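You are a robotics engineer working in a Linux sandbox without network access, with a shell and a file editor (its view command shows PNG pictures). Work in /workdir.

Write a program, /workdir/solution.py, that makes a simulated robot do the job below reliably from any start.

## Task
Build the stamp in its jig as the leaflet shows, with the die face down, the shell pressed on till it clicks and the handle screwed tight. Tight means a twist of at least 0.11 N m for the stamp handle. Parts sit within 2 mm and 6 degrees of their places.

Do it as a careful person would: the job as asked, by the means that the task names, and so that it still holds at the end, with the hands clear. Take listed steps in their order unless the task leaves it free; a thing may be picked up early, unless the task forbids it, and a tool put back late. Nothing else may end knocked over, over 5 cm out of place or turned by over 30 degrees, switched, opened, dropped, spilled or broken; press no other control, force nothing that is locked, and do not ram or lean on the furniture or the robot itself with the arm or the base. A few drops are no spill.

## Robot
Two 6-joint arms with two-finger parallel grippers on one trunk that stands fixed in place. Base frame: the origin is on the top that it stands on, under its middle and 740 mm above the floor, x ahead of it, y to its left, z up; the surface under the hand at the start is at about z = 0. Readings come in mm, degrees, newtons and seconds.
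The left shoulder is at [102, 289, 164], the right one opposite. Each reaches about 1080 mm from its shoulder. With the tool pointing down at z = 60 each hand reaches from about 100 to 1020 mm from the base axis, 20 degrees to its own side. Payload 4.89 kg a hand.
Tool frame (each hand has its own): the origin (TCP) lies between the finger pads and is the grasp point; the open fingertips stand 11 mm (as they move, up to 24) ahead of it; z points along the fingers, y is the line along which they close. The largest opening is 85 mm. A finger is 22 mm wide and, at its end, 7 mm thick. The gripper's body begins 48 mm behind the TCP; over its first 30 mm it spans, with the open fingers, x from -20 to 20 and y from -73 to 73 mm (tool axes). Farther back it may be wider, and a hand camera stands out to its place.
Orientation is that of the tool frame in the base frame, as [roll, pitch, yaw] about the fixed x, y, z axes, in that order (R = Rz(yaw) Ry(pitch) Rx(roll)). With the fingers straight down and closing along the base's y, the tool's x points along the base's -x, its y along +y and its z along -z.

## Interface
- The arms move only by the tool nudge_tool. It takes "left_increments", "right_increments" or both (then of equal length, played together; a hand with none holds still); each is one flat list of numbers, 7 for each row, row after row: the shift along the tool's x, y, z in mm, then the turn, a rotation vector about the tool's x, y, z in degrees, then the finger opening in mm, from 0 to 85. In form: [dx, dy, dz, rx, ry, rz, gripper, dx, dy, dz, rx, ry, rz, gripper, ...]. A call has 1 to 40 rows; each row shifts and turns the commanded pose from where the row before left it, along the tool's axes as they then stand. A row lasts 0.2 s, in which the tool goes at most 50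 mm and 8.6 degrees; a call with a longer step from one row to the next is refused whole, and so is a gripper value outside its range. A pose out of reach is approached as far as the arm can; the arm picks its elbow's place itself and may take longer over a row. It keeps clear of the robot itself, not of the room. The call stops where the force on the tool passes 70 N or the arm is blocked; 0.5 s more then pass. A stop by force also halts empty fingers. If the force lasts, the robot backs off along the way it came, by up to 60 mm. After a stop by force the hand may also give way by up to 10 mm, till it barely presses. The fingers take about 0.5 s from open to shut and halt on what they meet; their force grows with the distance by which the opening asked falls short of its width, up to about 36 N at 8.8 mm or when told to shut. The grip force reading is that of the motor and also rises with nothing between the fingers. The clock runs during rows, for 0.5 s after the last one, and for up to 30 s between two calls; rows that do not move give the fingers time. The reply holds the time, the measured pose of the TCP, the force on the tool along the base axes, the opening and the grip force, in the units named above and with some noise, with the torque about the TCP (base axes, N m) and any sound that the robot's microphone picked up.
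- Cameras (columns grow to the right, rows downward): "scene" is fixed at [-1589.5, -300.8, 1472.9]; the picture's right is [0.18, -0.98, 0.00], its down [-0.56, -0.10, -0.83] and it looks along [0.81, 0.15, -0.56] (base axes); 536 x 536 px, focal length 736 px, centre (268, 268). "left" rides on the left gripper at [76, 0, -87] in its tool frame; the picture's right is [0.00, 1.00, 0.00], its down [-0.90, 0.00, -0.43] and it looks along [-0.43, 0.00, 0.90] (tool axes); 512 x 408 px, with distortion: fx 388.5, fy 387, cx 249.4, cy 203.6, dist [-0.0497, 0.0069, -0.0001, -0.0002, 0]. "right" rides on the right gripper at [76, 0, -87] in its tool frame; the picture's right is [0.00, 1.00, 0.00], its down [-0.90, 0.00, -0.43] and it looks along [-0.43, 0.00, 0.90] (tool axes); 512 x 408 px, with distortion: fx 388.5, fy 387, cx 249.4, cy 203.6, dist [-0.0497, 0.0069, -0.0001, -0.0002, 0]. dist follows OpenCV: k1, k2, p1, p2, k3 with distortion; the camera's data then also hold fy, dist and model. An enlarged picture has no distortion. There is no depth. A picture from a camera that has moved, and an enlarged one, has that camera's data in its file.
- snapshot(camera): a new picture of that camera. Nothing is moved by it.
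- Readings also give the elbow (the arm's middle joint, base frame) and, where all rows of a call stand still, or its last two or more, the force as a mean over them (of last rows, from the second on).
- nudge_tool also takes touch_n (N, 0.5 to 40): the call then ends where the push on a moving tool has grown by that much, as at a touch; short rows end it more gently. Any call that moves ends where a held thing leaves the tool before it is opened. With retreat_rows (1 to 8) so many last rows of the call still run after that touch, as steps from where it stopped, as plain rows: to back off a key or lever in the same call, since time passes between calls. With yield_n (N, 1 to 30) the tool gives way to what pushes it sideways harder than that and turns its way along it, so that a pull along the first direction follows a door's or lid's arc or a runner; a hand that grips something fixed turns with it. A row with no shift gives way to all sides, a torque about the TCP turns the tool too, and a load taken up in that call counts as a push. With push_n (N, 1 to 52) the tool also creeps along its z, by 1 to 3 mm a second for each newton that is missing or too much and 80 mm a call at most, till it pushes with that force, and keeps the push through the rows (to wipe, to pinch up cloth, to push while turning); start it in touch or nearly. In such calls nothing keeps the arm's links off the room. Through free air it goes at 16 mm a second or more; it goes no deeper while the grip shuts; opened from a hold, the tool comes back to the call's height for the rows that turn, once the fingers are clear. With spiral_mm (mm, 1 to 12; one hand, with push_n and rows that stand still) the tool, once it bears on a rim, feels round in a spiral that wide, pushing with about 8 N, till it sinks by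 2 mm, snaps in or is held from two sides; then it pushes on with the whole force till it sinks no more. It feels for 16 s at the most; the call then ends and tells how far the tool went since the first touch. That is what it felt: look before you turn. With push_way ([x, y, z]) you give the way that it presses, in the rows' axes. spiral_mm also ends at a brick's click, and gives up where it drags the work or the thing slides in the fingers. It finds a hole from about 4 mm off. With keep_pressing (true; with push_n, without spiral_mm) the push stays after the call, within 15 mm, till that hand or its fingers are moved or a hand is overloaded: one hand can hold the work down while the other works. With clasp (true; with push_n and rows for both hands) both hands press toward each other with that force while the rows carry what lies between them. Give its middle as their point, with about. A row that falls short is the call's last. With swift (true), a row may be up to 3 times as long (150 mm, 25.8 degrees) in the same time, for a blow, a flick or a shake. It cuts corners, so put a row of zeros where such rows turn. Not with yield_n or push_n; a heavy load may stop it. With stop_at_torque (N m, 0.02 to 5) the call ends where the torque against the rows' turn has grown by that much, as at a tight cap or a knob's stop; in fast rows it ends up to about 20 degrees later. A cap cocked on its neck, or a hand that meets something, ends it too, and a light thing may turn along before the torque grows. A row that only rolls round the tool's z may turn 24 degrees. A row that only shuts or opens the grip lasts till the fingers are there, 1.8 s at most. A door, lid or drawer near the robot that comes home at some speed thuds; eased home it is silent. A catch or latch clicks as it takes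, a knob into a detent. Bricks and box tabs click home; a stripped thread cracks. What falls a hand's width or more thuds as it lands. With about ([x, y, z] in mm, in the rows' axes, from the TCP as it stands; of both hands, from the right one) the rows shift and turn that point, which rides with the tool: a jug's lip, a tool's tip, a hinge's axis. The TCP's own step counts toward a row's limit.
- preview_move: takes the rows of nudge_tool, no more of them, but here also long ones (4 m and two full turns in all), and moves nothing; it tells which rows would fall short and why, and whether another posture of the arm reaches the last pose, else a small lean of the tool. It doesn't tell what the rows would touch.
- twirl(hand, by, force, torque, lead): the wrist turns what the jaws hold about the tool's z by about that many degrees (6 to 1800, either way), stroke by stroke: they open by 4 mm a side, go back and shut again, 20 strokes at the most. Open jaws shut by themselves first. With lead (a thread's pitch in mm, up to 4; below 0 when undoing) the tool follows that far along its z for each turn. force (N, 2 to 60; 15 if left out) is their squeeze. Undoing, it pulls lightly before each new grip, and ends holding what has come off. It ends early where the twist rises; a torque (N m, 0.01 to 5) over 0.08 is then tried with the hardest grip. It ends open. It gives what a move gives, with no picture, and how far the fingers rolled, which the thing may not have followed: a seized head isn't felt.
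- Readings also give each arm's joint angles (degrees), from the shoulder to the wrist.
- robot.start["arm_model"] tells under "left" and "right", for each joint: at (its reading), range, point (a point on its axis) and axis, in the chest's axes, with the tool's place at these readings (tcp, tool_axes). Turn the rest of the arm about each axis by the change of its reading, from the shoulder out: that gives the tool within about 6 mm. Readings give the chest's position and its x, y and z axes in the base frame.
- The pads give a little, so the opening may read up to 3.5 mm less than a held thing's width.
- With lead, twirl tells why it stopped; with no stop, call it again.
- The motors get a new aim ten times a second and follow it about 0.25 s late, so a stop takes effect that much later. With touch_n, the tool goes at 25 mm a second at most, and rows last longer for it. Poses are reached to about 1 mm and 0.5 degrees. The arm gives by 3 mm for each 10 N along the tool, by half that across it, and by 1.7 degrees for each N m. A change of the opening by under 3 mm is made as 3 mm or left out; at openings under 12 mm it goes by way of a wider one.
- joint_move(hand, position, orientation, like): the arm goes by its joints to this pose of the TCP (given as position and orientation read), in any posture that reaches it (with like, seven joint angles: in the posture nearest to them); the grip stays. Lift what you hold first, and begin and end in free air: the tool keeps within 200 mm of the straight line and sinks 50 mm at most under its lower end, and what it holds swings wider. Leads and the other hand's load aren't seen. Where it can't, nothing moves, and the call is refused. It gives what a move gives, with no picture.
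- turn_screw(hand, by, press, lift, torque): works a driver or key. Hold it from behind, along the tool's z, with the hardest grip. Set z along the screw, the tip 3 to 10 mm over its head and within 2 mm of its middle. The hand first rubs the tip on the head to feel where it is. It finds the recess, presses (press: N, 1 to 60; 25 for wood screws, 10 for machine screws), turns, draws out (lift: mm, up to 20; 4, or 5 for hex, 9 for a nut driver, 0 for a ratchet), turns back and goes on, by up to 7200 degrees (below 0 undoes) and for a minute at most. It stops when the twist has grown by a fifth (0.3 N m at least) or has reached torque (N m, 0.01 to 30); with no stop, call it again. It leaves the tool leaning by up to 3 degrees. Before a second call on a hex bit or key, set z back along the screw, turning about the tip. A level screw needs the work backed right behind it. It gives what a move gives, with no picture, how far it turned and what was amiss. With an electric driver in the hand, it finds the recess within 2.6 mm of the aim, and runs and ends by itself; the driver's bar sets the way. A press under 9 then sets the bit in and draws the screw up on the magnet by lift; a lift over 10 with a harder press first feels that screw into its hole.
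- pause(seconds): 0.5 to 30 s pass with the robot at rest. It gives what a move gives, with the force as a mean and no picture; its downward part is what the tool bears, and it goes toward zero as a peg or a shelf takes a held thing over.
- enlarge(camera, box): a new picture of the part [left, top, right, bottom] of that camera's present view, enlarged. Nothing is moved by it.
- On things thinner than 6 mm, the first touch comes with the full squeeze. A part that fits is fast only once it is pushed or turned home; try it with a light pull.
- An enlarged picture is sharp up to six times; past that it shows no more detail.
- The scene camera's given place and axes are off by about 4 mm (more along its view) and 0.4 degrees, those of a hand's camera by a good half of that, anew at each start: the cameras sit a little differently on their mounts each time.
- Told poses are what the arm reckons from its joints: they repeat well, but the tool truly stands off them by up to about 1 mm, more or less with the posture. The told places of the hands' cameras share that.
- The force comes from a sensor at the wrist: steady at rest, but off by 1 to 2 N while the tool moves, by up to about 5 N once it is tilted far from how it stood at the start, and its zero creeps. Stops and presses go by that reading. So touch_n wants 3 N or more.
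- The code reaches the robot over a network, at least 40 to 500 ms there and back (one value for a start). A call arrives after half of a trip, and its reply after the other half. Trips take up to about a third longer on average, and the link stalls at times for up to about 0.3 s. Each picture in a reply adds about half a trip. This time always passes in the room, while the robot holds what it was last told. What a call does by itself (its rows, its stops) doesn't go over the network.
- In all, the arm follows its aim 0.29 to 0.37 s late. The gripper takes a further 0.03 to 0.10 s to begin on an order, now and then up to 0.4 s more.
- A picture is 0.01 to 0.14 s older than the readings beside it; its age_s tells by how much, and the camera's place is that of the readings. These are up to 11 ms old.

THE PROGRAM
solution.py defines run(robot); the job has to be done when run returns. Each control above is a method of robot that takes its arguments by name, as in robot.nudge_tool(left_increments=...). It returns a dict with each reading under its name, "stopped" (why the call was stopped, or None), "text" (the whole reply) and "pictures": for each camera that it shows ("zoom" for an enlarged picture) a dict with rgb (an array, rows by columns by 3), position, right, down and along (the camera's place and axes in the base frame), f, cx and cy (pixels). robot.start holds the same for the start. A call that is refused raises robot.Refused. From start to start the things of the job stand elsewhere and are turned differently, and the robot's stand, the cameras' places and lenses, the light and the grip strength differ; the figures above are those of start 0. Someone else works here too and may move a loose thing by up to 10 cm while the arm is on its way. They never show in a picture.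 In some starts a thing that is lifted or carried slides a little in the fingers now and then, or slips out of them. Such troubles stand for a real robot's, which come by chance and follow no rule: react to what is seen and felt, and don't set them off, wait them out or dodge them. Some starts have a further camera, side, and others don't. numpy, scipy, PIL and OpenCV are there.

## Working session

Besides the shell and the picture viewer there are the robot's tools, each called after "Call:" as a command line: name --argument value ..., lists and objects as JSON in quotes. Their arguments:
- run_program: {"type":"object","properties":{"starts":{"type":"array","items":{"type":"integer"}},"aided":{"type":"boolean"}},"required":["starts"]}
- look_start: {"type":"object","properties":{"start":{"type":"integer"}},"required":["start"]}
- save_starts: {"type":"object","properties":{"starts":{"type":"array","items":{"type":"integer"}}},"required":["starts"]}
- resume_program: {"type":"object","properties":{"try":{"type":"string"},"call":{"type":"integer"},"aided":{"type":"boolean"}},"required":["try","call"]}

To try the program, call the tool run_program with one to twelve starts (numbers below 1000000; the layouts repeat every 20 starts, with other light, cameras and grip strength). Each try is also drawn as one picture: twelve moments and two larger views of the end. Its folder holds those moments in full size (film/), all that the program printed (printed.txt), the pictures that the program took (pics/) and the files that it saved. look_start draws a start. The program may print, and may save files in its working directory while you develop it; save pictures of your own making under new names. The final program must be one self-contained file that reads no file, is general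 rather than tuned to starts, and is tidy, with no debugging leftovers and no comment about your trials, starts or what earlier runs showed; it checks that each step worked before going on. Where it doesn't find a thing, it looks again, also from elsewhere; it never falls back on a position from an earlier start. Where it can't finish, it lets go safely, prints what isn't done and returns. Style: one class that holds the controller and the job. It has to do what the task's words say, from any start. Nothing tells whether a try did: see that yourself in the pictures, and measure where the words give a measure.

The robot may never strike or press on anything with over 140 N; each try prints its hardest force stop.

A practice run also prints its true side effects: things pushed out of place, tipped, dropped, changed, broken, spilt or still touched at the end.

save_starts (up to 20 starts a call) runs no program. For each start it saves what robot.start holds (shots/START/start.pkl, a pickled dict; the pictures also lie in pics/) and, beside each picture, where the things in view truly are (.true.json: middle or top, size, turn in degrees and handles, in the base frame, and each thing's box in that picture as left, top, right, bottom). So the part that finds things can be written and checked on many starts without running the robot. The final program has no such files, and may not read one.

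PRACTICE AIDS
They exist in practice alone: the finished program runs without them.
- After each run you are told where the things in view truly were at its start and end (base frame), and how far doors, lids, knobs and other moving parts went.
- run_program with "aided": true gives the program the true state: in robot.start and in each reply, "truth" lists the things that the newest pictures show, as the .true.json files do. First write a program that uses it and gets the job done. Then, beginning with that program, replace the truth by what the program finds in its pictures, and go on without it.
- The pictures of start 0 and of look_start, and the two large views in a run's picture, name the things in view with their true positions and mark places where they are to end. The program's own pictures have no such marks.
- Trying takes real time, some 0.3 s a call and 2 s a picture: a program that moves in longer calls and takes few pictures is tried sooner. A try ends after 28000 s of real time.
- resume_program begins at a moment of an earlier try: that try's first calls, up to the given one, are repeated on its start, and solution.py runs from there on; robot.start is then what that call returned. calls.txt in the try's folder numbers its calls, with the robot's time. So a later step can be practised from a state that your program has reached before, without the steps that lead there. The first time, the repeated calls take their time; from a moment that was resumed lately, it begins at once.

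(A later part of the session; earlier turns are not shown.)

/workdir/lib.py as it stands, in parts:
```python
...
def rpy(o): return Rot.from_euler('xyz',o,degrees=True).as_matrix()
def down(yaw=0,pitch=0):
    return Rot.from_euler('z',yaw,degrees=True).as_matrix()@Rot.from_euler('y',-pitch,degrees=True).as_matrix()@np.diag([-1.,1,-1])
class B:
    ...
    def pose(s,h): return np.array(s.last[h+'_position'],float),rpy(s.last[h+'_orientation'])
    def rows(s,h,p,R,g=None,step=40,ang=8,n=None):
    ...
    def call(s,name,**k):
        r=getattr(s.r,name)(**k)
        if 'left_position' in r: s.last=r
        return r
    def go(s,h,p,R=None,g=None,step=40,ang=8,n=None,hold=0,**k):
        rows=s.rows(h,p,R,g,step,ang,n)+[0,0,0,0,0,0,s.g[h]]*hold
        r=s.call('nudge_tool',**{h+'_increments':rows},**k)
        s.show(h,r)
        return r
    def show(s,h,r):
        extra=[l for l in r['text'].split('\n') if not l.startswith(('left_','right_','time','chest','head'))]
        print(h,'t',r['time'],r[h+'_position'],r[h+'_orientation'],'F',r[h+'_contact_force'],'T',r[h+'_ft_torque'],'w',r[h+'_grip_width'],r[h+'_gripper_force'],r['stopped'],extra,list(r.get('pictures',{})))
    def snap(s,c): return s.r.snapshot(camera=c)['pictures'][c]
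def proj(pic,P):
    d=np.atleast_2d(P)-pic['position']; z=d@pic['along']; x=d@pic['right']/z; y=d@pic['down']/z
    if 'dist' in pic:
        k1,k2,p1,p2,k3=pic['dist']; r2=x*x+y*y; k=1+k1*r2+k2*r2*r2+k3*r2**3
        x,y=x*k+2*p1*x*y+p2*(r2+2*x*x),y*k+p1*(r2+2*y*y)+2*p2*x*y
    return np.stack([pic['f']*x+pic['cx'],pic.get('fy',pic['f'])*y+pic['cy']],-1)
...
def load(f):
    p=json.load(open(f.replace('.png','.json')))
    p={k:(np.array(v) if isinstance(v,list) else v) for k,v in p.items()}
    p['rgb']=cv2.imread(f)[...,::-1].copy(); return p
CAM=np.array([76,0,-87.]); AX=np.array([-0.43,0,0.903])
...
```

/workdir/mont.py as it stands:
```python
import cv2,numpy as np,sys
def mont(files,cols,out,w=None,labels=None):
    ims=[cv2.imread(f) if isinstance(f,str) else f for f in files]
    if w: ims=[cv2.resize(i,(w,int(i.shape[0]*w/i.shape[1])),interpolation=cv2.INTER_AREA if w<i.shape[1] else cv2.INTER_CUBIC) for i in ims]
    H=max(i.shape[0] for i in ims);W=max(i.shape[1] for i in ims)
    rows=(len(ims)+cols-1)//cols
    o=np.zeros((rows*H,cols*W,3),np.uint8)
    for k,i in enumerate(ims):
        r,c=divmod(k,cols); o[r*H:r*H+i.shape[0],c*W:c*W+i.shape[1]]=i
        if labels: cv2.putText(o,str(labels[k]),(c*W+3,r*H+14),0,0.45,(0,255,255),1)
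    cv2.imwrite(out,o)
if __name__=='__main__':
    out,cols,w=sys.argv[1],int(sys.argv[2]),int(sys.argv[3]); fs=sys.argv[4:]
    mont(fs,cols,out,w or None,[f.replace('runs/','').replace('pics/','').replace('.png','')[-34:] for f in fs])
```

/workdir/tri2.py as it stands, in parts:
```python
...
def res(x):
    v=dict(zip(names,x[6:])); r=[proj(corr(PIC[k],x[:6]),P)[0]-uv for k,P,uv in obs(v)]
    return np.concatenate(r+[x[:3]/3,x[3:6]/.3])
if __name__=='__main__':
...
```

```bash
cd /workdir; sed -i 's|return np.concatenate(r+\[x\[:3\]/3,x\[3:6\]/.3\])|return np.concatenate(r+[x[:3]/3,x[3:6]/.3,np.array([v["L"]-29,v["W"]-19])*300])|' tri2.py; python3 tri2.py; python3 - <<'E'
import pickle,numpy as np
from lib import *
for s in range(0,20,3):
    d=pickle.load(open(f'shots/{s}/start.pkl','rb'))
    o=[]
    for h in('left','right'):
        p=d['pictures'][h];R=rpy(d[h+'_orientation'])
        o.append((str((R.T@(p['position']-d[h+'_position'])).round(1)),str((R.T@p['along']).round(3)),str((R.T@p['right']).round(3)),p['f'],p['cx'],p['cy'],p['rgb'].shape))
    print(s,o)
E
```

```text
[ 0.63  3.84 -1.04 -0.08 -0.03  0.13] {'fx': 397.72, 'fy': 36.42, 'fa': -32.23, 'hb': 7.34, 'cl': 27.14, 'cw': 17.07, 'hc': 15.22, 'll': 22.16, 'lw': 12.16, 'hl': 3.17, 'nt': 11.11, 'jx': 291.14, 'jy': 48.39, 'ja': -0.1, 'jz': 13.25, 'sx': 33.12, 'sy': 49.23, 'px': 41.49, 'py': 57.6, 'pz': 12.06, 'L': 29.0, 'W': 19.0} 0.6764050232033109 1.8832193764273484
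wall [318.4  35.2  13.9] 0.2
wall2 [264.9  35.7  18.1] 0.1
dieA [406.6 132.1   9.4] 0.5
dieB [421.4 177.5   9.3] 0.1
feltA [240.6 163.4   8.9] 0.5
feltB [226.5 186.8   8.9] 0.2
shA [ 248.7 -150.6   17.5] 0.0
shB [ 234.8 -114.1   17.6] 1.0
stud [ 214.5 -142.8   26.7] 0.7
disc [ 214.2 -142.9   19.7] 0.5
(150, 268) [ 19.7 -30. ]
(370, 268) [20.1 30.2]
(150, 122) [-20.2 -29.7]
(370, 122) [-19.8  30.4]
(211, 268) [ 19.8 -13.3]
(308, 268) [20.  13.2]
(141, 200) [  1.1 -32.3]
(378, 200) [ 1.5 32.4]
(122, 200) [  1.1 -37.5]
(398, 200) [ 1.5 37.9]
(180, 276) [ 22.  -21.8]
(180, 114) [-22.3 -21.5]
(180, 296) [ 27.4 -21.8]
0 [('[ 76.4   0.2 -87.5]', '[-0.429 -0.     0.903]', '[-0.002  1.    -0.001]', 388.5, 249.4, 203.6, (408, 512, 3)), ('[ 75.1  -0.4 -87. ]', '[-0.43  -0.     0.903]', '[-0.002  1.    -0.001]', 388.5, 249.4, 203.6, (408, 512, 3))]
3 [('[ 75.1   0.  -87.3]', '[-0.43  -0.001  0.903]', '[-0.001  1.     0.   ]', 388.5, 249.4, 203.6, (408, 512, 3)), ('[ 76.6   0.4 -87.3]', '[-0.43   0.     0.903]', '[-0.  1. -0.]', 388.5, 249.4, 203.6, (408, 512, 3))]
6 [('[ 76.7   0.9 -87.2]', '[-0.43   0.001  0.903]', '[-0.     1.    -0.002]', 388.5, 249.4, 203.6, (408, 512, 3)), ('[ 75.4  -1.3 -87.3]', '[-0.43   0.001  0.903]', '[ 0.001  1.    -0.001]', 388.5, 249.4, 203.6, (408, 512, 3))]
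9 [('[ 75.   -0.3 -87.4]', '[-0.431 -0.001  0.902]', '[-0.001  1.     0.   ]', 388.5, 249.4, 203.6, (408, 512, 3)), ('[ 76.2   0.5 -87. ]', '[-0.431 -0.001  0.902]', '[-0.002  1.     0.   ]', 388.5, 249.4, 203.6, (408, 512, 3))]
12 [('[ 75.3   0.8 -87.2]', '[-0.431  0.001  0.902]', '[-0.     1.    -0.001]', 388.5, 249.4, 203.6, (408, 512, 3)), ('[ 76.4  -0.7 -86.9]', '[-0.43   0.     0.903]', '[-0.  1. -0.]', 388.5, 249.4, 203.6, (408, 512, 3))]
15 [('[ 76.6  -0.4 -87.3]', '[-0.432  0.001  0.902]', '[-0.001  1.    -0.001]', 388.5, 249.4, 203.6, (408, 512, 3)), ('[ 74.6  -0.2 -87. ]', '[-0.431  0.002  0.902]', '[-0.     1.    -0.002]', 388.5, 249.4, 203.6, (408, 512, 3))]
18 [('[ 74.6   0.3 -87. ]', '[-0.43  -0.001  0.903]', '[0.    1.    0.001]', 388.5, 249.4, 203.6, (408, 512, 3)), ('[ 76.7   0.3 -87. ]', '[-0.43  -0.     0.903]', '[0.001 1.    0.001]', 388.5, 249.4, 203.6, (408, 512, 3))]
```

```bash
cd /workdir; python3 - <<'E'
import re
s=open('lib.py').read()
s=s.replace("if not l.startswith(('left_','right_','time','chest','head'))]","if not l.startswith(('left_','right_','time','chest','head')) and 'joints allow' not in l]")
s=s.replace("r['stopped'],extra,list(r.get('pictures',{})))","r['stopped'] or '',extra or '')")
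s=s.replace("""    def snap(s,c)""","""    def zoom(s,h,P,half):
        p,R=s.pose(h); pic=dict(position=p+R@CAM,right=R[:,1],along=R@AX,down=R@np.array([-.903,0,-.43]),f=388.5,cx=249.4,cy=203.6)
        uv=proj(pic,np.array(P,float))[0]; d=np.linalg.norm(np.array(P)-pic['position']); w=half*pic['f']/d
        box=[max(0,int(uv[0]-w)),max(0,int(uv[1]-w*.8)),min(512,int(uv[0]+w)),min(408,int(uv[1]+w*.8))]
        r=s.r.enlarge(camera=h,box=box); z=r['pictures']['zoom']
        print('   cam in tool',(R.T@(z['position']-p)).round(1),[(t['name'],t['centre'],t['yaw'],t['tilt']) for t in r.get('truth',[]) if 'stamp' in t['name'] or 'felt' in t['name']])
        return z
    def snap(s,c)""")
open('lib.py','w').write(s)
E
cat > solution.py <<'E'
import sys; sys.path.insert(0,'/workdir')
from lib import *
def run(robot):
    b=B(robot); h='right'
    b.go(h,[400,-50,330],down(0,0))
    for w in (85,60,40,28,14,0):
        b.go(h,[330,-80,40],down(0),g=w,hold=3)
        b.go(h,[330,-80,5],down(0),step=2,touch_n=4)
        b.show(h,b.call('pause',seconds=0.5))
    b.go(h,[330,-80,80],down(0),g=60)
    J=np.array([291.1,48.4,0])
    def move(P,yaw,w,ztip,zplace,ry=-90):
        R=down(yaw)
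        b.go(h,[P[0],P[1],90],R,g=w+20,hold=1)
        b.go(h,[P[0],P[1],ztip+23],R,step=20,hold=1)
        b.go(h,[P[0],P[1],ztip+23],R,g=w-10,hold=3)
        b.go(h,[P[0],P[1],80],R,step=20)
        R=down(ry)
        b.go(h,J+[0,0,80],R)
        b.go(h,J+[0,0,ztip+23+zplace+14],R,hold=2)
        b.zoom(h,J+[0,0,25],60)
        b.go(h,J+[0,0,ztip+23+zplace-3],R,step=2,touch_n=6)
        b.show(h,b.call('pause',seconds=0.5))
        b.zoom(h,J+[0,0,25],60)
        b.go(h,b.pose(h)[0],R,g=w+8,hold=3)
        b.go(h,J+[0,0,75],R,hold=1)
        b.zoom(h,J+[0,0,25],60)
    move([397.6,36.6],-32.2,38,2,12)
    move([400.7,159.3],-18-90,28,4.5,12)
    move([213.2,162.8],31,28,4.5,22)
    move([214.3,-142.9],21,40,5,19)
    b.go(h,J+[0,0,75],down(-90),g=0,hold=2)
E
```

```text
(no output)
```

Call:
run_program --starts '[0]' --aided true

```text
start 0: the program ran to its end; ended at 114 s after 73 calls; force stops 0; side effects: none; picture: runs/005_start0/film.png
truly, at the start (base frame, mm): stamp frame middle [397.0, 38.0, 8.0], turned -32.0 degrees; stamp die middle [400.0, 161.0, 5.0], turned -108.0 degrees; ink felt middle [212.0, 164.0, 5.0], turned -149.0 degrees; stamp shell middle [213.0, -141.0, 14.0], turned -159.0 degrees; stamp handle middle [164.0, 83.0, 14.0], turned 84.0 degrees; leaflet middle [571.0, 75.0, 133.0], turned -87.0 degrees; pack of photo paper middle [612.0, 607.0, 39.0], turned -93.0 degrees; pack of photo paper middle [610.0, 610.0, 13.0], turned -86.0 degrees
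truly, at the end (base frame, mm): stamp frame middle [287.0, 50.0, 23.0], turned -90.0 degrees; stamp shell middle [289.0, 50.0, 37.0], turned 90.0 degrees; stamp handle middle [164.0, 83.0, 14.0], turned 84.0 degrees; leaflet middle [571.0, 75.0, 133.0], turned -87.0 degrees; pack of photo paper middle [612.0, 607.0, 39.0], turned -93.0 degrees; pack of photo paper middle [610.0, 610.0, 13.0], turned -86.0 degrees
, -90.0, 10), ('ink felt', [286.0, 48.0, 49.0], 90.0, 10), ('stamp shell', [213.0, -141.0, 14.0], -159.0, 0), ('stamp handle', [164.0, 83.0, 14.0], 84.0, 85)]
right t 97.1 [213.9, -141.9, 89.6] [179.7, 0.0, -159.2] F [1.2, 0.5, 0.0] T [-0.08, 0.17, 0.01] w 60.8 0.2  
right t 98.9 [214.6, -142.9, 27.7] [-180.0, 0.1, -158.8] F [1.2, -0.3, 0.4] T [0.03, 0.17, 0.0] w 60.8 0.0  
right t 100.4 [214.6, -142.8, 27.9] [-180.0, 0.1, -158.8] F [1.3, 0.0, 1.0] T [0.0, 0.14, 0.0] w 39.5 32.1  
right t 101.8 [214.0, -143.3, 80.9] [-180.0, 0.1, -159.3] F [0.8, -0.1, -0.4] T [0.0, 0.1, -0.01] w 39.5 33.0  
right t 105.3 [291.7, 48.7, 78.6] [-179.9, 0.2, 89.9] F [0.7, 0.0, -0.1] T [-0.01, 0.06, 0.01] w 39.5 32.5  
right t 106.7 [290.8, 48.3, 61.9] [-179.9, 0.2, 90.0] F [2.0, 0.4, 1.6] T [-0.05, 0.25, -0.01] w 39.5 32.4  
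   cam in tool [ 75.3   0.7 -86.8] [('stamp frame', [287.0, 50.0, 23.0], -90.0, 10), ('stamp die', [286.0, 49.0, 21.0], -90.0, 10), ('ink felt', [288.0, 50.0, 30.0], 90.0, 10), ('stamp shell', [290.0, 50.0, 47.0], 90.0, 1), ('stamp handle', [164.0, 83.0, 14.0], 84.0, 85)]
right t 108.1 [291.0, 48.4, 61.8] [-179.9, 0.2, 90.1] F [1.2, 0.2, 1.2] T [-0.03, 0.13, -0.01] w 39.5 32.0 stopped in row 3 (right hand): the force on the tool changed by as much as was asked; the commanded pose now lies on the row's line, as far along as the tool got ["stopped in row 3 (right hand): the force on the tool changed by as much as was asked; the commanded pose now lies on the row's line, as far along as the tool got"]
right t 109.2 [290.9, 48.3, 61.8] [-179.8, 0.3, 90.1] F [0.9, -0.3, 0.5] T [0.02, 0.11, -0.01] w 39.5 32.2  
   cam in tool [ 75.1   0.8 -86.9] [('stamp frame', [287.0, 50.0, 23.0], -90.0, 10), ('stamp die', [286.0, 49.0, 20.0], -90.0, 10), ('ink felt', [288.0, 50.0, 29.0], 90.0, 10), ('stamp shell', [290.0, 50.0, 47.0], 90.0, 1), ('stamp handle', [164.0, 83.0, 14.0], 84.0, 85)]
right t 111.0 [290.7, 48.3, 61.7] [179.8, -0.4, 90.1] F [0.9, 0.0, 0.0] T [0.0, 0.12, 0.01] w 48.7 0.1  
right t 112.2 [290.7, 48.1, 74.8] [179.7, 0.1, 89.6] F [1.0, 0.7, -0.6] T [-0.1, 0.13, -0.02] w 48.7 0.1  
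   cam in tool [ 75.5   1.  -86.9] [('stamp frame', [287.0, 50.0, 23.0], -90.0, 10), ('stamp die', [287.0, 50.0, 20.0], -90.0, 10), ('ink felt', [289.0, 50.0, 29.0], 90.0, 10), ('stamp shell', [289.0, 50.0, 37.0], 90.0, 10), ('stamp handle', [164.0, 83.0, 14.0], 84.0, 85)]
right t 113.7 [292.0, 48.8, 75.1] [-179.7, 0.1, 90.1] F [1.5, 0.4, 0.0] T [-0.07, 0.19, -0.01] w 0.0 28.9
```

```bash
cd /workdir; sed -e 's/stopped in row \([0-9]*\).*/STOP\1/' -e "s/, ('stamp handle.*//" runs/005_start0/printed.txt | head -48 | cut -c1-170; python3 mont.py pics/a.png 4 400 runs/005_start0/pics/*zoom.png
```

```text
right t 1.7 [399.4, -49.8, 329.5] [-179.8, 0.2, -180.0] F [0.5, 0.4, 0.2] T [-0.05, 0.07, 0.0] w 85.1 0.0  
right t 4.7 [329.4, -78.8, 40.2] [179.8, 0.1, 180.0] F [0.9, 0.0, 0.7] T [0.0, 0.11, 0.01] w 85.1 0.1  
right t 8.8 [330.2, -80.5, 10.7] [-179.9, -0.4, -180.0] F [0.5, 1.4, 1.7] T [-0.15, 0.06, 0.02] w 85.1 0.1 STOP17
right t 9.9 [330.2, -80.6, 10.7] [180.0, -0.4, -180.0] F [0.4, 1.2, 1.6] T [-0.12, 0.04, 0.01] w 85.1 0.2  
right t 11.5 [328.9, -79.9, 39.6] [179.9, 0.1, 179.9] F [0.8, -0.2, -0.4] T [0.01, 0.09, -0.01] w 60.5 0.1  
right t 14.8 [330.3, -79.5, 18.5] [-180.0, 0.1, 180.0] F [1.1, -0.5, 0.5] T [0.07, 0.12, 0.0] w 60.5 0.2 STOP14
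right t 16.0 [330.3, -79.5, 18.6] [-180.0, 0.1, 180.0] F [1.2, -0.1, 0.6] T [0.02, 0.12, 0.01] w 60.5 0.1  
right t 17.5 [330.4, -80.4, 39.9] [-180.0, 0.1, 180.0] F [0.3, 0.0, 0.1] T [0.0, 0.03, -0.02] w 40.3 0.1  
right t 20.5 [330.1, -80.4, 22.1] [-179.9, -0.4, 180.0] F [0.1, -0.2, 1.2] T [-0.01, 0.01, 0.03] w 40.3 0.2 STOP12
right t 21.6 [330.1, -80.4, 22.1] [-179.9, -0.4, 180.0] F [0.1, -0.3, 0.9] T [-0.01, 0.01, 0.01] w 40.3 0.4  
right t 23.2 [329.8, -79.7, 39.9] [-179.9, 0.1, 179.9] F [0.7, 0.0, -0.3] T [-0.01, 0.11, 0.0] w 28.3 0.1  
right t 26.1 [330.0, -79.7, 23.2] [-179.9, 0.1, 179.9] F [1.2, 0.8, 1.0] T [-0.11, 0.13, 0.01] w 28.3 0.1 STOP11
right t 27.2 [330.0, -79.7, 23.2] [-179.9, 0.1, 179.9] F [0.7, 0.8, 0.8] T [-0.12, 0.1, 0.0] w 28.3 0.0  
right t 28.8 [329.6, -80.0, 40.3] [-179.9, 0.1, -179.6] F [1.3, 0.4, -0.6] T [-0.07, 0.18, -0.01] w 14.3 0.1  
right t 31.4 [329.7, -80.1, 23.7] [179.8, 0.0, 180.0] F [0.8, -0.1, 1.2] T [0.0, 0.1, -0.01] w 14.3 0.0 STOP10
right t 32.6 [329.7, -80.1, 23.7] [179.7, 0.0, 180.0] F [0.8, -0.1, 1.0] T [-0.02, 0.12, 0.0] w 14.3 0.0  
right t 34.1 [330.4, -80.1, 39.5] [179.7, 0.0, 180.0] F [0.8, 0.2, -0.3] T [-0.04, 0.1, -0.01] w 0.0 26.4  
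right t 36.9 [330.3, -80.2, 23.4] [-179.8, 0.0, 180.0] F [1.5, 0.4, 1.2] T [-0.03, 0.19, -0.01] w 0.0 26.0 STOP11
right t 38.1 [330.3, -80.2, 23.4] [-179.8, 0.1, 180.0] F [1.6, 0.2, 1.0] T [-0.02, 0.22, -0.01] w 0.0 25.9  
right t 39.2 [330.0, -80.1, 80.4] [-179.9, -0.2, 180.0] F [1.3, 0.4, 0.1] T [-0.04, 0.17, -0.03] w 60.5 0.1  
right t 41.2 [397.3, 37.9, 89.7] [180.0, -0.2, 147.9] F [1.3, 0.2, -0.3] T [-0.01, 0.16, 0.0] w 57.7 0.1  
right t 42.9 [397.9, 35.5, 24.7] [179.9, 0.1, 147.9] F [1.1, 0.1, 0.8] T [-0.02, 0.14, 0.01] w 57.7 0.0  
right t 44.5 [397.7, 36.7, 24.9] [179.9, 0.1, 147.9] F [1.0, -0.3, 0.8] T [0.02, 0.12, 0.01] w 38.1 30.0  
right t 45.8 [397.8, 36.4, 80.6] [179.8, 0.1, 147.9] F [0.7, 0.4, -0.7] T [-0.06, 0.08, -0.01] w 38.1 30.4  
right t 48.2 [290.6, 49.5, 80.2] [-179.6, 0.1, 89.6] F [1.2, -0.3, 0.4] T [0.04, 0.17, 0.0] w 38.1 30.9  
right t 49.5 [291.1, 48.3, 50.8] [179.9, 0.0, 90.1] F [0.8, -0.1, -0.1] T [0.01, 0.12, 0.01] w 38.1 30.9  
   cam in tool [ 75.4   1.  -87. ] [('stamp frame', [291.0, 51.0, 34.0], -90.0, 0), ('stamp die', [400.0, 161.0, 5.0], -108.0, 0), ('ink felt', [212.0, 164.0, 5.0], -149.
right t 52.0 [291.1, 47.9, 40.4] [180.0, 0.1, 90.0] F [0.5, -1.0, 0.0] T [-0.08, 0.11, -0.04] w 38.1 30.1 STOP8
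right t 53.2 [291.4, 48.3, 41.1] [-179.9, 0.0, 90.0] F [-1.8, -0.4, 1.5] T [-0.1, 0.15, -0.07] w 38.1 30.7  
   cam in tool [ 75.2   0.5 -87.1] [('stamp frame', [291.0, 51.0, 24.0], -90.0, 1), ('stamp die', [400.0, 161.0, 5.0], -108.0, 0), ('ink felt', [212.0, 164.0, 5.0], -149.
right t 54.9 [291.8, 48.4, 41.3] [-179.9, 0.0, 90.0] F [0.7, 0.5, -0.2] T [-0.09, 0.1, -0.01] w 45.9 0.1  
right t 56.1 [291.0, 48.6, 75.2] [179.7, 0.2, 90.0] F [1.1, 0.6, -0.6] T [-0.1, 0.14, -0.02] w 45.9 0.1  
   cam in tool [ 75.2   0.8 -87. ] [('stamp frame', [290.0, 50.0, 20.0], -89.0, 0), ('stamp die', [400.0, 161.0, 5.0], -108.0, 0), ('ink felt', [212.0, 164.0, 5.0], -149.
right t 58.1 [400.9, 158.8, 89.3] [-179.7, -0.2, 72.2] F [0.9, -0.1, 0.0] T [0.01, 0.12, -0.01] w 48.7 0.1  
right t 59.8 [400.0, 159.2, 27.7] [179.7, 0.2, 71.8] F [1.2, 0.2, 0.3] T [-0.03, 0.17, -0.01] w 48.7 0.1  
right t 61.4 [400.9, 159.7, 27.5] [180.0, -0.3, 71.8] F [1.0, 0.3, 0.0] T [-0.04, 0.12, 0.01] w 28.0 32.2  
right t 62.7 [401.3, 159.5, 80.0] [-179.9, 0.3, 72.4] F [1.1, 0.5, -0.6] T [-0.07, 0.15, -0.02] w 28.0 32.2  
right t 64.3 [290.4, 48.2, 79.3] [179.7, 0.0, 89.8] F [1.2, 0.9, -0.4] T [-0.14, 0.17, 0.0] w 28.0 31.9  
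right t 65.7 [291.7, 48.6, 54.1] [-179.7, -0.2, 90.3] F [1.1, 1.0, 0.3] T [-0.15, 0.15, 0.0] w 28.0 32.1  
   cam in tool [ 75.2   0.7 -86.9] [('stamp frame', [290.0, 50.0, 20.0], -89.0, 0), ('stamp die', [291.0, 49.0, 31.0], -90.0, 2), ('ink felt', [212.0, 164.0, 5.0], -149.0
right t 67.3 [291.5, 48.6, 50.9] [-179.6, -0.2, 90.2] F [1.5, 0.6, 0.7] T [-0.06, 0.19, 0.02] w 28.0 32.7 STOP4
right t 68.4 [291.5, 48.6, 51.0] [-179.6, -0.2, 90.2] F [1.5, 0.7, 0.6] T [-0.09, 0.2, 0.01] w 28.0 31.7  
   cam in tool [ 75.4   0.8 -87. ] [('stamp frame', [290.0, 50.0, 20.0], -90.0, 0), ('stamp die', [291.0, 49.0, 29.0], -90.0, 2), ('ink felt', [212.0, 164.0, 5.0], -149.0
right t 70.2 [291.4, 48.7, 51.0] [179.8, 0.2, 89.7] F [0.6, -0.3, 0.3] T [0.02, 0.07, 0.01] w 36.1 0.0  
right t 71.3 [290.9, 48.9, 75.7] [-179.9, 0.1, 90.3] F [1.3, 0.3, -0.6] T [-0.05, 0.16, 0.0] w 36.1 0.0  
   cam in tool [ 74.8   0.8 -87. ] [('stamp frame', [290.0, 50.0, 20.0], -90.0, 0), ('stamp die', [290.0, 50.0, 17.0], -90.0, 0), ('ink felt', [212.0, 164.0, 5.0], -149.0
right t 75.7 [213.8, 163.0, 89.5] [180.0, 0.2, -149.4] F [0.4, -0.3, -0.1] T [0.05, 0.04, 0.01] w 47.9 0.2  
right t 77.5 [212.8, 162.1, 27.4] [-180.0, 0.2, -149.0] F [0.9, 0.6, -0.2] T [-0.09, 0.12, 0.0] w 47.9 0.1  
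```

View /workdir/pics/a.png

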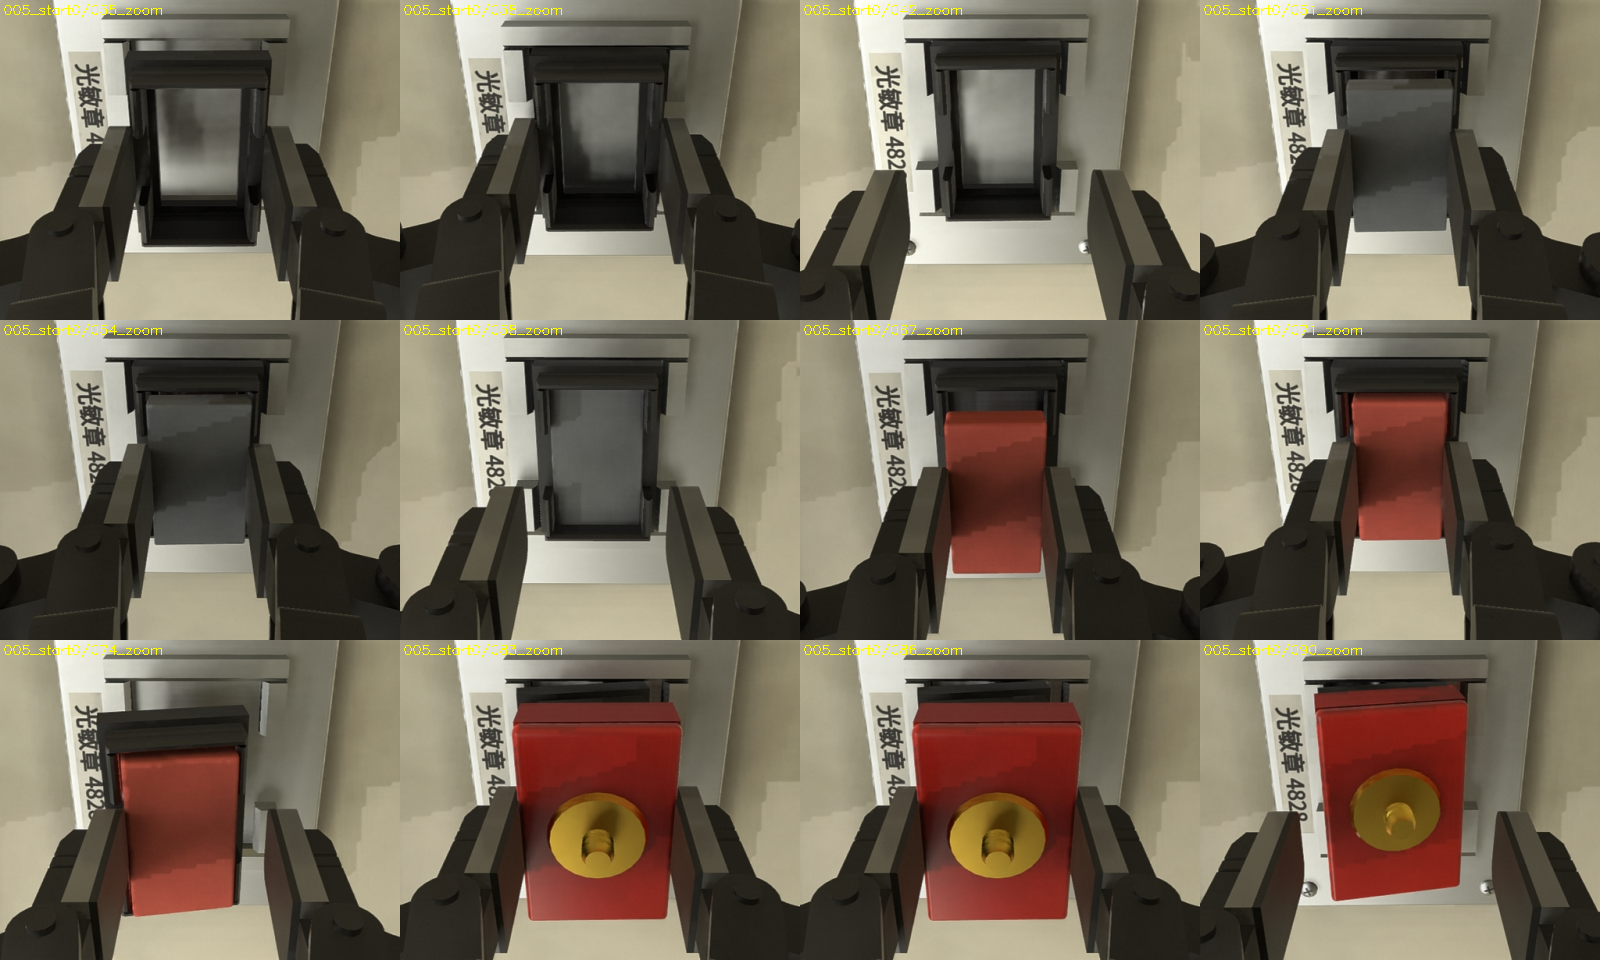

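```bash
cd /workdir; python3 - <<'E'
s=open('lib.py').read()
s=s.replace("r['stopped'] or '',extra or '')","'STOP' if r['stopped'] else '',[e[:230] for e in extra] or '')")
s=s.replace("""    def snap(s,c)""","""    def fine(s,h,p,R,g=None):
        s.go(h,p,R,g,hold=3); s.go(h,p,R,hold=3)
    def rel(s,h,d,n=1,g=None,hold=0,**k):
        p,R=s.pose(h); return s.go(h,p+d,R,g,n=n,hold=hold,**k)
    def snap(s,c)""")
open('lib.py','w').write(s)
E
cat > solution.py <<'E'
import sys; sys.path.insert(0,'/workdir')
from lib import *
def run(robot):
    b=B(robot); h='right'
    def off():
        p,R=b.pose(h); z=b.snap(h); A=np.stack([z['right'],z['down'],z['along']],1)
        print('   offset base',(z['position']-p-R@CAM).round(2),(R.T@A[:,2]).round(4))
    b.go(h,[400,-50,330],down(0,0))
    for i in range(3): b.show(h,b.call('pause',seconds=0.5))
    off()
    for P,y in (([300,50,100],0),([300,50,100],-90),([300,50,100],90),([200,250,100],0),([400,-250,100],0)):
        b.go(h,P,down(y))
        for i in range(2): b.show(h,b.call('pause',seconds=0.5))
        off()
    b.fine(h,[300,-50,100],down(0))
    for d in (.2,.2,.2,.2,-.2,-.2,-.2,-.2):
        b.rel(h,[d,d,0],hold=2)
    b.show(h,b.call('pause',seconds=2))
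    b.rel(h,[0,0,-30],n=15,hold=2)
    b.rel(h,[0,0,30],n=3,hold=2)
E
```

```text
(no output)
```

Call:
run_program --starts '[0]' --aided true

```text
start 0: the program ran to its end; ended at 58 s after 38 calls; force stops 0; side effects: none; picture: runs/006_start0/film.png
truly, at the start (base frame, mm): stamp frame middle [397.0, 38.0, 8.0], turned -32.0 degrees; stamp die middle [400.0, 161.0, 5.0], turned -108.0 degrees; ink felt middle [212.0, 164.0, 5.0], turned -149.0 degrees; stamp shell middle [213.0, -141.0, 14.0], turned -159.0 degrees; stamp handle middle [164.0, 83.0, 14.0], turned 84.0 degrees; leaflet middle [571.0, 75.0, 133.0], turned -87.0 degrees; pack of photo paper middle [612.0, 607.0, 39.0], turned -93.0 degrees; pack of photo paper middle [610.0, 610.0, 13.0], turned -86.0 degrees
truly, at the end (base frame, mm): stamp frame middle [397.0, 38.0, 8.0], turned -32.0 degrees; stamp die middle [400.0, 161.0, 5.0], turned -108.0 degrees; ink felt middle [212.0, 164.0, 5.0], turned -149.0 degrees; stamp shell middle [213.0, -141.0, 14.0], turned -159.0 degrees; stamp handle middle [164.0, 83.0, 14.0], turned 84.0 degrees; leaflet middle [571.0, 75.0, 133.0], turned -87.0 degrees; pack of photo paper middle [612.0, 607.0, 39.0], turned -93.0 degrees; pack of photo paper middle [610.0, 610.0, 13.0], turned -86.0 degrees
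99.4] [179.8, 0.0, -90.0] F [0.3, -0.1, 0.2] T [0.0, 0.01, 0.01] w 85.1 0.2  
   offset base [ 0.9 -0.4  0.1] [-4.310e-01  4.000e-04  9.024e-01]
right t 26.2 [218.7, 211.0, 100.6] [-180.0, 0.1, -162.4] F [0.1, 0.7, 0.1] T [-0.1, -0.01, -0.02] w 85.1 0.0  ['right hand out of reach, approached as far as the arm can: row 10 (row 10: the arm would meet the other arm; short by 6.0 mm and 2.0 degrees)']
right t 27.4 [218.6, 211.0, 100.5] [179.9, 0.1, -162.3] F [0.1, 0.6, 0.3] T [-0.1, -0.03, 0.0] w 85.1 0.1  
right t 28.5 [218.6, 211.0, 100.5] [179.9, 0.1, -162.3] F [0.4, 0.4, 0.2] T [-0.07, 0.03, 0.0] w 85.1 0.1  
   offset base [ 0.9  -0.4   0.23] [-4.294e-01  2.000e-04  9.032e-01]
right t 32.0 [398.0, -250.7, 98.8] [179.6, -0.1, 179.9] F [0.7, 0.0, 0.0] T [-0.02, 0.09, -0.02] w 85.1 0.0  
right t 33.2 [398.5, -250.7, 99.4] [179.9, 0.0, 179.9] F [1.2, -0.1, 0.4] T [-0.02, 0.15, -0.02] w 85.1 0.1  
right t 34.3 [398.5, -250.7, 99.5] [179.9, 0.0, 179.9] F [1.0, 0.1, 0.5] T [-0.05, 0.14, -0.02] w 85.1 0.0  
   offset base [ 0.7  -0.68 -0.1 ] [-0.4298  0.0012  0.9029]
right t 37.1 [300.0, -49.9, 99.5] [-179.9, -0.2, 179.9] F [1.8, -0.3, -0.3] T [0.03, 0.24, 0.0] w 85.1 0.0  
right t 38.6 [300.1, -50.0, 100.4] [-179.9, -0.2, 179.9] F [1.5, 0.0, -0.3] T [-0.02, 0.2, 0.0] w 85.1 0.0  
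right t 40.0 [300.1, -50.0, 100.4] [-179.9, -0.2, 179.9] F [1.4, 0.1, -0.5] T [-0.01, 0.19, 0.0] w 85.1 0.0  
right t 41.4 [301.2, -50.0, 100.2] [-179.9, -0.2, 179.9] F [1.2, 0.5, 0.2] T [-0.09, 0.15, 0.01] w 85.1 0.0  
right t 42.8 [301.2, -50.0, 100.2] [-179.9, -0.2, 179.9] F [1.1, 0.2, 0.1] T [-0.04, 0.14, 0.01] w 85.1 0.0  
right t 44.1 [301.2, -50.0, 100.2] [-179.9, -0.2, 179.9] F [1.0, 0.4, 0.3] T [-0.07, 0.11, 0.01] w 85.1 0.1  
right t 45.5 [301.2, -50.0, 100.2] [-179.9, -0.2, 179.9] F [1.2, 0.1, 0.3] T [-0.03, 0.14, 0.01] w 85.1 0.0  
right t 46.9 [301.2, -50.0, 100.2] [-179.9, -0.2, 179.9] F [1.2, 0.5, 0.4] T [-0.09, 0.13, 0.01] w 85.1 0.0  
right t 48.2 [301.2, -50.0, 100.2] [-179.9, -0.2, 179.9] F [1.1, 0.5, 0.3] T [-0.07, 0.13, 0.0] w 85.1 0.1  
right t 49.6 [300.1, -50.1, 100.3] [-179.9, -0.2, 179.9] F [1.5, 0.4, 0.3] T [-0.07, 0.17, 0.01] w 85.1 0.0  
right t 52.2 [300.2, -50.1, 100.3] [-179.9, -0.2, 179.9] F [1.2, 0.4, 0.3] T [-0.07, 0.14, 0.01] w 85.1 0.1  
right t 56.4 [299.9, -50.2, 70.4] [180.0, 0.3, 179.9] F [1.2, 0.3, 0.0] T [-0.06, 0.17, 0.01] w 85.1 0.2  
right t 58.1 [300.1, -49.8, 99.9] [180.0, 0.3, 179.9] F [1.1, 0.5, -0.6] T [-0.08, 0.16, -0.01] w 85.1 0.0
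```

```bash
cd /workdir; sed 's/ F .*//' runs/006_start0/printed.txt
```

```text
right t 1.7 [399.4, -49.8, 329.5] [-179.8, 0.2, -180.0]
right t 2.9 [399.9, -49.8, 329.3] [-179.8, 0.0, -180.0]
right t 4.0 [399.9, -49.8, 329.3] [-179.8, 0.0, -180.0]
right t 5.1 [399.9, -49.8, 329.3] [-179.8, 0.0, -180.0]
   offset base [ 0.9 -0.5  0.5] [-4.294e-01 -5.000e-04  9.031e-01]
right t 7.5 [299.6, 51.3, 101.2] [-180.0, 0.0, 179.9]
right t 8.6 [299.8, 51.1, 101.3] [179.9, 0.0, 179.9]
right t 9.8 [299.8, 51.1, 101.3] [179.9, 0.0, 179.9]
   offset base [ 0.9  -0.68  0.1 ] [-0.4298  0.0014  0.903 ]
right t 13.1 [300.0, 50.3, 99.7] [179.9, 0.1, 89.9]
right t 14.3 [300.0, 50.3, 99.7] [179.9, 0.1, 90.0]
right t 15.4 [300.0, 50.3, 99.7] [179.9, 0.1, 90.0]
   offset base [ 0.85 -0.85  0.03] [-0.4296 -0.0014  0.903 ]
right t 21.0 [300.4, 49.8, 99.5] [179.8, 0.0, -89.9]
right t 22.1 [300.4, 49.8, 99.4] [179.8, 0.0, -90.0]
right t 23.2 [300.4, 49.8, 99.4] [179.8, 0.0, -90.0]
   offset base [ 0.9 -0.4  0.1] [-4.310e-01  4.000e-04  9.024e-01]
right t 26.2 [218.7, 211.0, 100.6] [-180.0, 0.1, -162.4]
right t 27.4 [218.6, 211.0, 100.5] [179.9, 0.1, -162.3]
right t 28.5 [218.6, 211.0, 100.5] [179.9, 0.1, -162.3]
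   offset base [ 0.9  -0.4   0.23] [-4.294e-01  2.000e-04  9.032e-01]
right t 32.0 [398.0, -250.7, 98.8] [179.6, -0.1, 179.9]
right t 33.2 [398.5, -250.7, 99.4] [179.9, 0.0, 179.9]
right t 34.3 [398.5, -250.7, 99.5] [179.9, 0.0, 179.9]
   offset base [ 0.7  -0.68 -0.1 ] [-0.4298  0.0012  0.9029]
right t 37.1 [300.0, -49.9, 99.5] [-179.9, -0.2, 179.9]
right t 38.6 [300.1, -50.0, 100.4] [-179.9, -0.2, 179.9]
right t 40.0 [300.1, -50.0, 100.4] [-179.9, -0.2, 179.9]
right t 41.4 [301.2, -50.0, 100.2] [-179.9, -0.2, 179.9]
right t 42.8 [301.2, -50.0, 100.2] [-179.9, -0.2, 179.9]
right t 44.1 [301.2, -50.0, 100.2] [-179.9, -0.2, 179.9]
right t 45.5 [301.2, -50.0, 100.2] [-179.9, -0.2, 179.9]
right t 46.9 [301.2, -50.0, 100.2] [-179.9, -0.2, 179.9]
right t 48.2 [301.2, -50.0, 100.2] [-179.9, -0.2, 179.9]
right t 49.6 [300.1, -50.1, 100.3] [-179.9, -0.2, 179.9]
right t 52.2 [300.2, -50.1, 100.3] [-179.9, -0.2, 179.9]
right t 56.4 [299.9, -50.2, 70.4] [180.0, 0.3, 179.9]
right t 58.1 [300.1, -49.8, 99.9] [180.0, 0.3, 179.9]
```

```bash
cd /workdir; cat > solution.py <<'E'
import sys; sys.path.insert(0,'/workdir')
from lib import *
def run(robot):
    b=B(robot); h='right'
    b.go('left',[450,520,400],down(0,0))
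    b.go(h,[400,-50,330],down(0,0))
    J=np.array([290.5,48.7,0])
    def move(P,yaw,w,tip,ztip,zplace,ry=0,f=6):
        R=down(yaw)
        b.go(h,[P[0],P[1],90],R,g=w+16,hold=1)
        b.go(h,[P[0],P[1],ztip+tip],R,step=20,hold=1)
        b.go(h,[P[0],P[1],ztip+tip],R,g=w-10,hold=3)
        b.go(h,[P[0],P[1],80],R,step=20)
        R=down(ry)
        b.go(h,J+[0,0,80],R)
        b.fine(h,J+[0,0,ztip+tip+zplace+14],R)
        b.zoom(h,J+[0,0,25],60)
        b.go(h,J+[0,0,ztip+tip+zplace-3],R,step=2,touch_n=f)
        b.go(h,b.pose(h)[0],R,g=w+8,hold=3)
        b.go(h,J+[0,0,75],R,hold=1)
        b.zoom(h,J+[0,0,25],60)
    move([397.0,36.8],57.8,54,19.8,8.5,12)
    move([400.2,159.8],-18,48,21,4.5,12)
    move([212.6,163],121,48,21,4.5,22)
    move([213.4,-142.2],111,60,18.6,5,19,f=35)
    b.go(h,J+[0,0,75],down(0),g=30,hold=2)
    b.go(h,J+[0,0,55],down(0),step=2,touch_n=4)
    for i in range(6): b.rel(h,[0,0,-2],n=2,hold=2)
    b.go(h,J+[0,0,85],down(0),g=50,hold=2)
    b.zoom(h,J+[0,0,25],60)
    H=np.array([164.5,81.8,0]); a=np.array([np.cos(np.radians(192)),np.sin(np.radians(192)),0]); K=H+a*15
    b.go(h,K+[0,0,90],down(12),g=50,hold=2)
    b.go(h,K+[0,0,30],down(12),step=20,hold=2)
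    b.go(h,K+[0,0,30],down(12),g=20,hold=3)
    b.go(h,K+[0,0,90],down(12))
    S=np.array([330,-90,0.])
    b.go(h,S+[0,0,90],down(90)); b.go(h,S+[0,0,36],down(90),step=20); b.zoom(h,S+[0,0,15],60)
    b.go(h,S+[0,0,28],down(90),step=2,touch_n=3)
    b.rel(h,[0,0,0],g=50,hold=3)
    b.go(h,S+[0,0,90],down(90),hold=5); b.zoom(h,S+[0,0,15],60)
    R=down(90,25); G=S+[0,0,15]-R[:,2]*16
    b.go(h,G-R[:,2]*50,R); b.go(h,G,R,step=15,hold=2); b.go(h,G,R,g=20,hold=3)
    b.go(h,G+[0,0,60],R,step=20); b.zoom(h,S+[0,0,75],60)
    b.go(h,G+[0,0,80],down(-80,0))
    R=down(-80,-60); R=down(100,-60)
    for R in (down(-80,60),down(-60,60),down(-80,-60)):
        print(robot.preview_move(right_increments=b.rows(h,S+[0,0,100],R))['text'])
E
```

```text
(no output)
```

Call:
run_program --starts '[0]' --aided true

```text
start 0: the program ran to its end; ended at 125 s after 80 calls; force stops 0; side effects: fs handle is still touched; picture: runs/007_start0/film.png
truly, at the start (base frame, mm): stamp frame middle [397.0, 38.0, 8.0], turned -32.0 degrees; stamp die middle [400.0, 161.0, 5.0], turned -108.0 degrees; ink felt middle [212.0, 164.0, 5.0], turned -149.0 degrees; stamp shell middle [213.0, -141.0, 14.0], turned -159.0 degrees; stamp handle middle [164.0, 83.0, 14.0], turned 84.0 degrees; leaflet middle [571.0, 75.0, 133.0], turned -87.0 degrees; pack of photo paper middle [612.0, 607.0, 39.0], turned -93.0 degrees; pack of photo paper middle [610.0, 610.0, 13.0], turned -86.0 degrees
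truly, at the end (base frame, mm): stamp frame middle [413.0, -22.0, 8.0], turned -40.0 degrees; stamp shell middle [290.0, 50.0, 31.0], turned 90.0 degrees; stamp handle middle [332.0, -108.0, 85.0], turned -63.0 degrees; leaflet middle [571.0, 75.0, 133.0], turned -87.0 degrees; pack of photo paper middle [612.0, 607.0, 39.0], turned -93.0 degrees; pack of photo paper middle [610.0, 610.0, 13.0], turned -86.0 degrees
, 0.0] w 50.1 0.1  
right t 100.2 [150.0, 78.8, 29.7] [179.9, 0.0, -168.0] F [0.5, 0.2, 0.4] T [-0.03, 0.06, 0.03] w 50.1 0.0  
right t 101.7 [150.0, 78.8, 29.8] [179.9, 0.0, -168.0] F [0.7, 0.3, 0.9] T [-0.04, 0.08, 0.02] w 30.0 30.1  
right t 102.9 [149.7, 79.2, 90.8] [-179.9, -0.4, -168.0] F [1.3, 0.4, -0.7] T [-0.07, 0.18, -0.01] w 29.7 28.8  
right t 105.6 [330.2, -90.1, 89.5] [-179.9, 0.0, -89.8] F [0.9, 0.4, -0.5] T [-0.08, 0.13, 0.0] w 29.1 29.3  
right t 107.0 [330.6, -89.5, 36.5] [-179.9, 0.0, -89.9] F [0.9, 0.2, 0.2] T [-0.04, 0.13, 0.01] w 29.1 29.5  
   cam in tool [ 76.4  -0.7 -87.2] [('stamp frame', [413.0, -22.0, 8.0], -40.0, 0), ('stamp die', [289.0, 50.0, 17.0], -90.0, 0), ('ink felt', [290.0, 50.0, 26.0], 89.0, 0), ('stamp shell', [290.0, 50.0, 31.0], 90.0, 0), ('stamp handle', [330.0, -74.0, 19.0], 148.0, 81)]
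right t 108.6 [330.6, -89.6, 32.8] [-179.9, 0.0, -89.9] F [1.0, 0.2, 0.8] T [-0.05, 0.1, 0.01] w 29.1 28.7 STOP ["stopped in row 4 (right hand): the force on the tool changed by as much as was asked; the commanded pose now lies on the row's line, as far along as the tool got"]
right t 110.4 [330.6, -89.6, 32.7] [-179.9, 0.0, -89.9] F [1.0, 0.4, 0.6] T [-0.07, 0.11, 0.01] w 50.1 0.0  
right t 112.5 [329.6, -89.7, 90.6] [-179.9, 0.0, -89.9] F [1.8, 0.5, -0.5] T [-0.09, 0.23, 0.0] w 50.1 0.1  
   cam in tool [ 76.5  -0.6 -86.8] [('stamp frame', [413.0, -22.0, 8.0], -40.0, 0), ('stamp die', [289.0, 50.0, 17.0], -90.0, 0), ('ink felt', [290.0, 50.0, 26.0], 89.0, 0), ('stamp shell', [290.0, 50.0, 31.0], 90.0, 0), ('stamp handle', [331.0, -75.0, 14.0], 159.0, 85)]
right t 114.3 [329.9, -118.7, 74.6] [179.8, 25.3, -90.2] F [1.8, 0.5, 1.5] T [-0.16, 0.26, 0.1] w 50.1 0.1  
right t 116.3 [329.5, -96.8, 30.0] [-179.8, 24.6, -90.0] F [1.6, 0.1, 1.2] T [-0.1, 0.21, 0.09] w 50.1 0.0  
right t 117.8 [330.6, -96.9, 29.8] [179.6, 25.1, -90.3] F [1.7, 0.5, 4.0] T [-0.08, 0.24, 0.13] w 29.7 30.0  
right t 119.2 [328.9, -96.9, 88.8] [-180.0, 25.1, -90.2] F [2.1, -0.3, 0.5] T [-0.01, 0.27, 0.09] w 29.7 30.9  
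   cam in tool [ 76.1  -1.1 -87.4] [('stamp frame', [413.0, -22.0, 8.0], -40.0, 0), ('stamp die', [289.0, 50.0, 17.0], -90.0, 0), ('ink felt', [290.0, 50.0, 26.0], 89.0, 0), ('stamp shell', [290.0, 50.0, 31.0], 90.0, 0), ('stamp handle', [329.0, -74.0, 73.0], 154.0, 86)]
right t 124.5 [330.1, -96.0, 109.3] [179.9, 0.3, 100.5] F [0.5, 0.3, -0.6] T [-0.03, 0.07, -0.01] w 29.7 29.4  
every row is in reach
every row is in reach
every row is in reach
```

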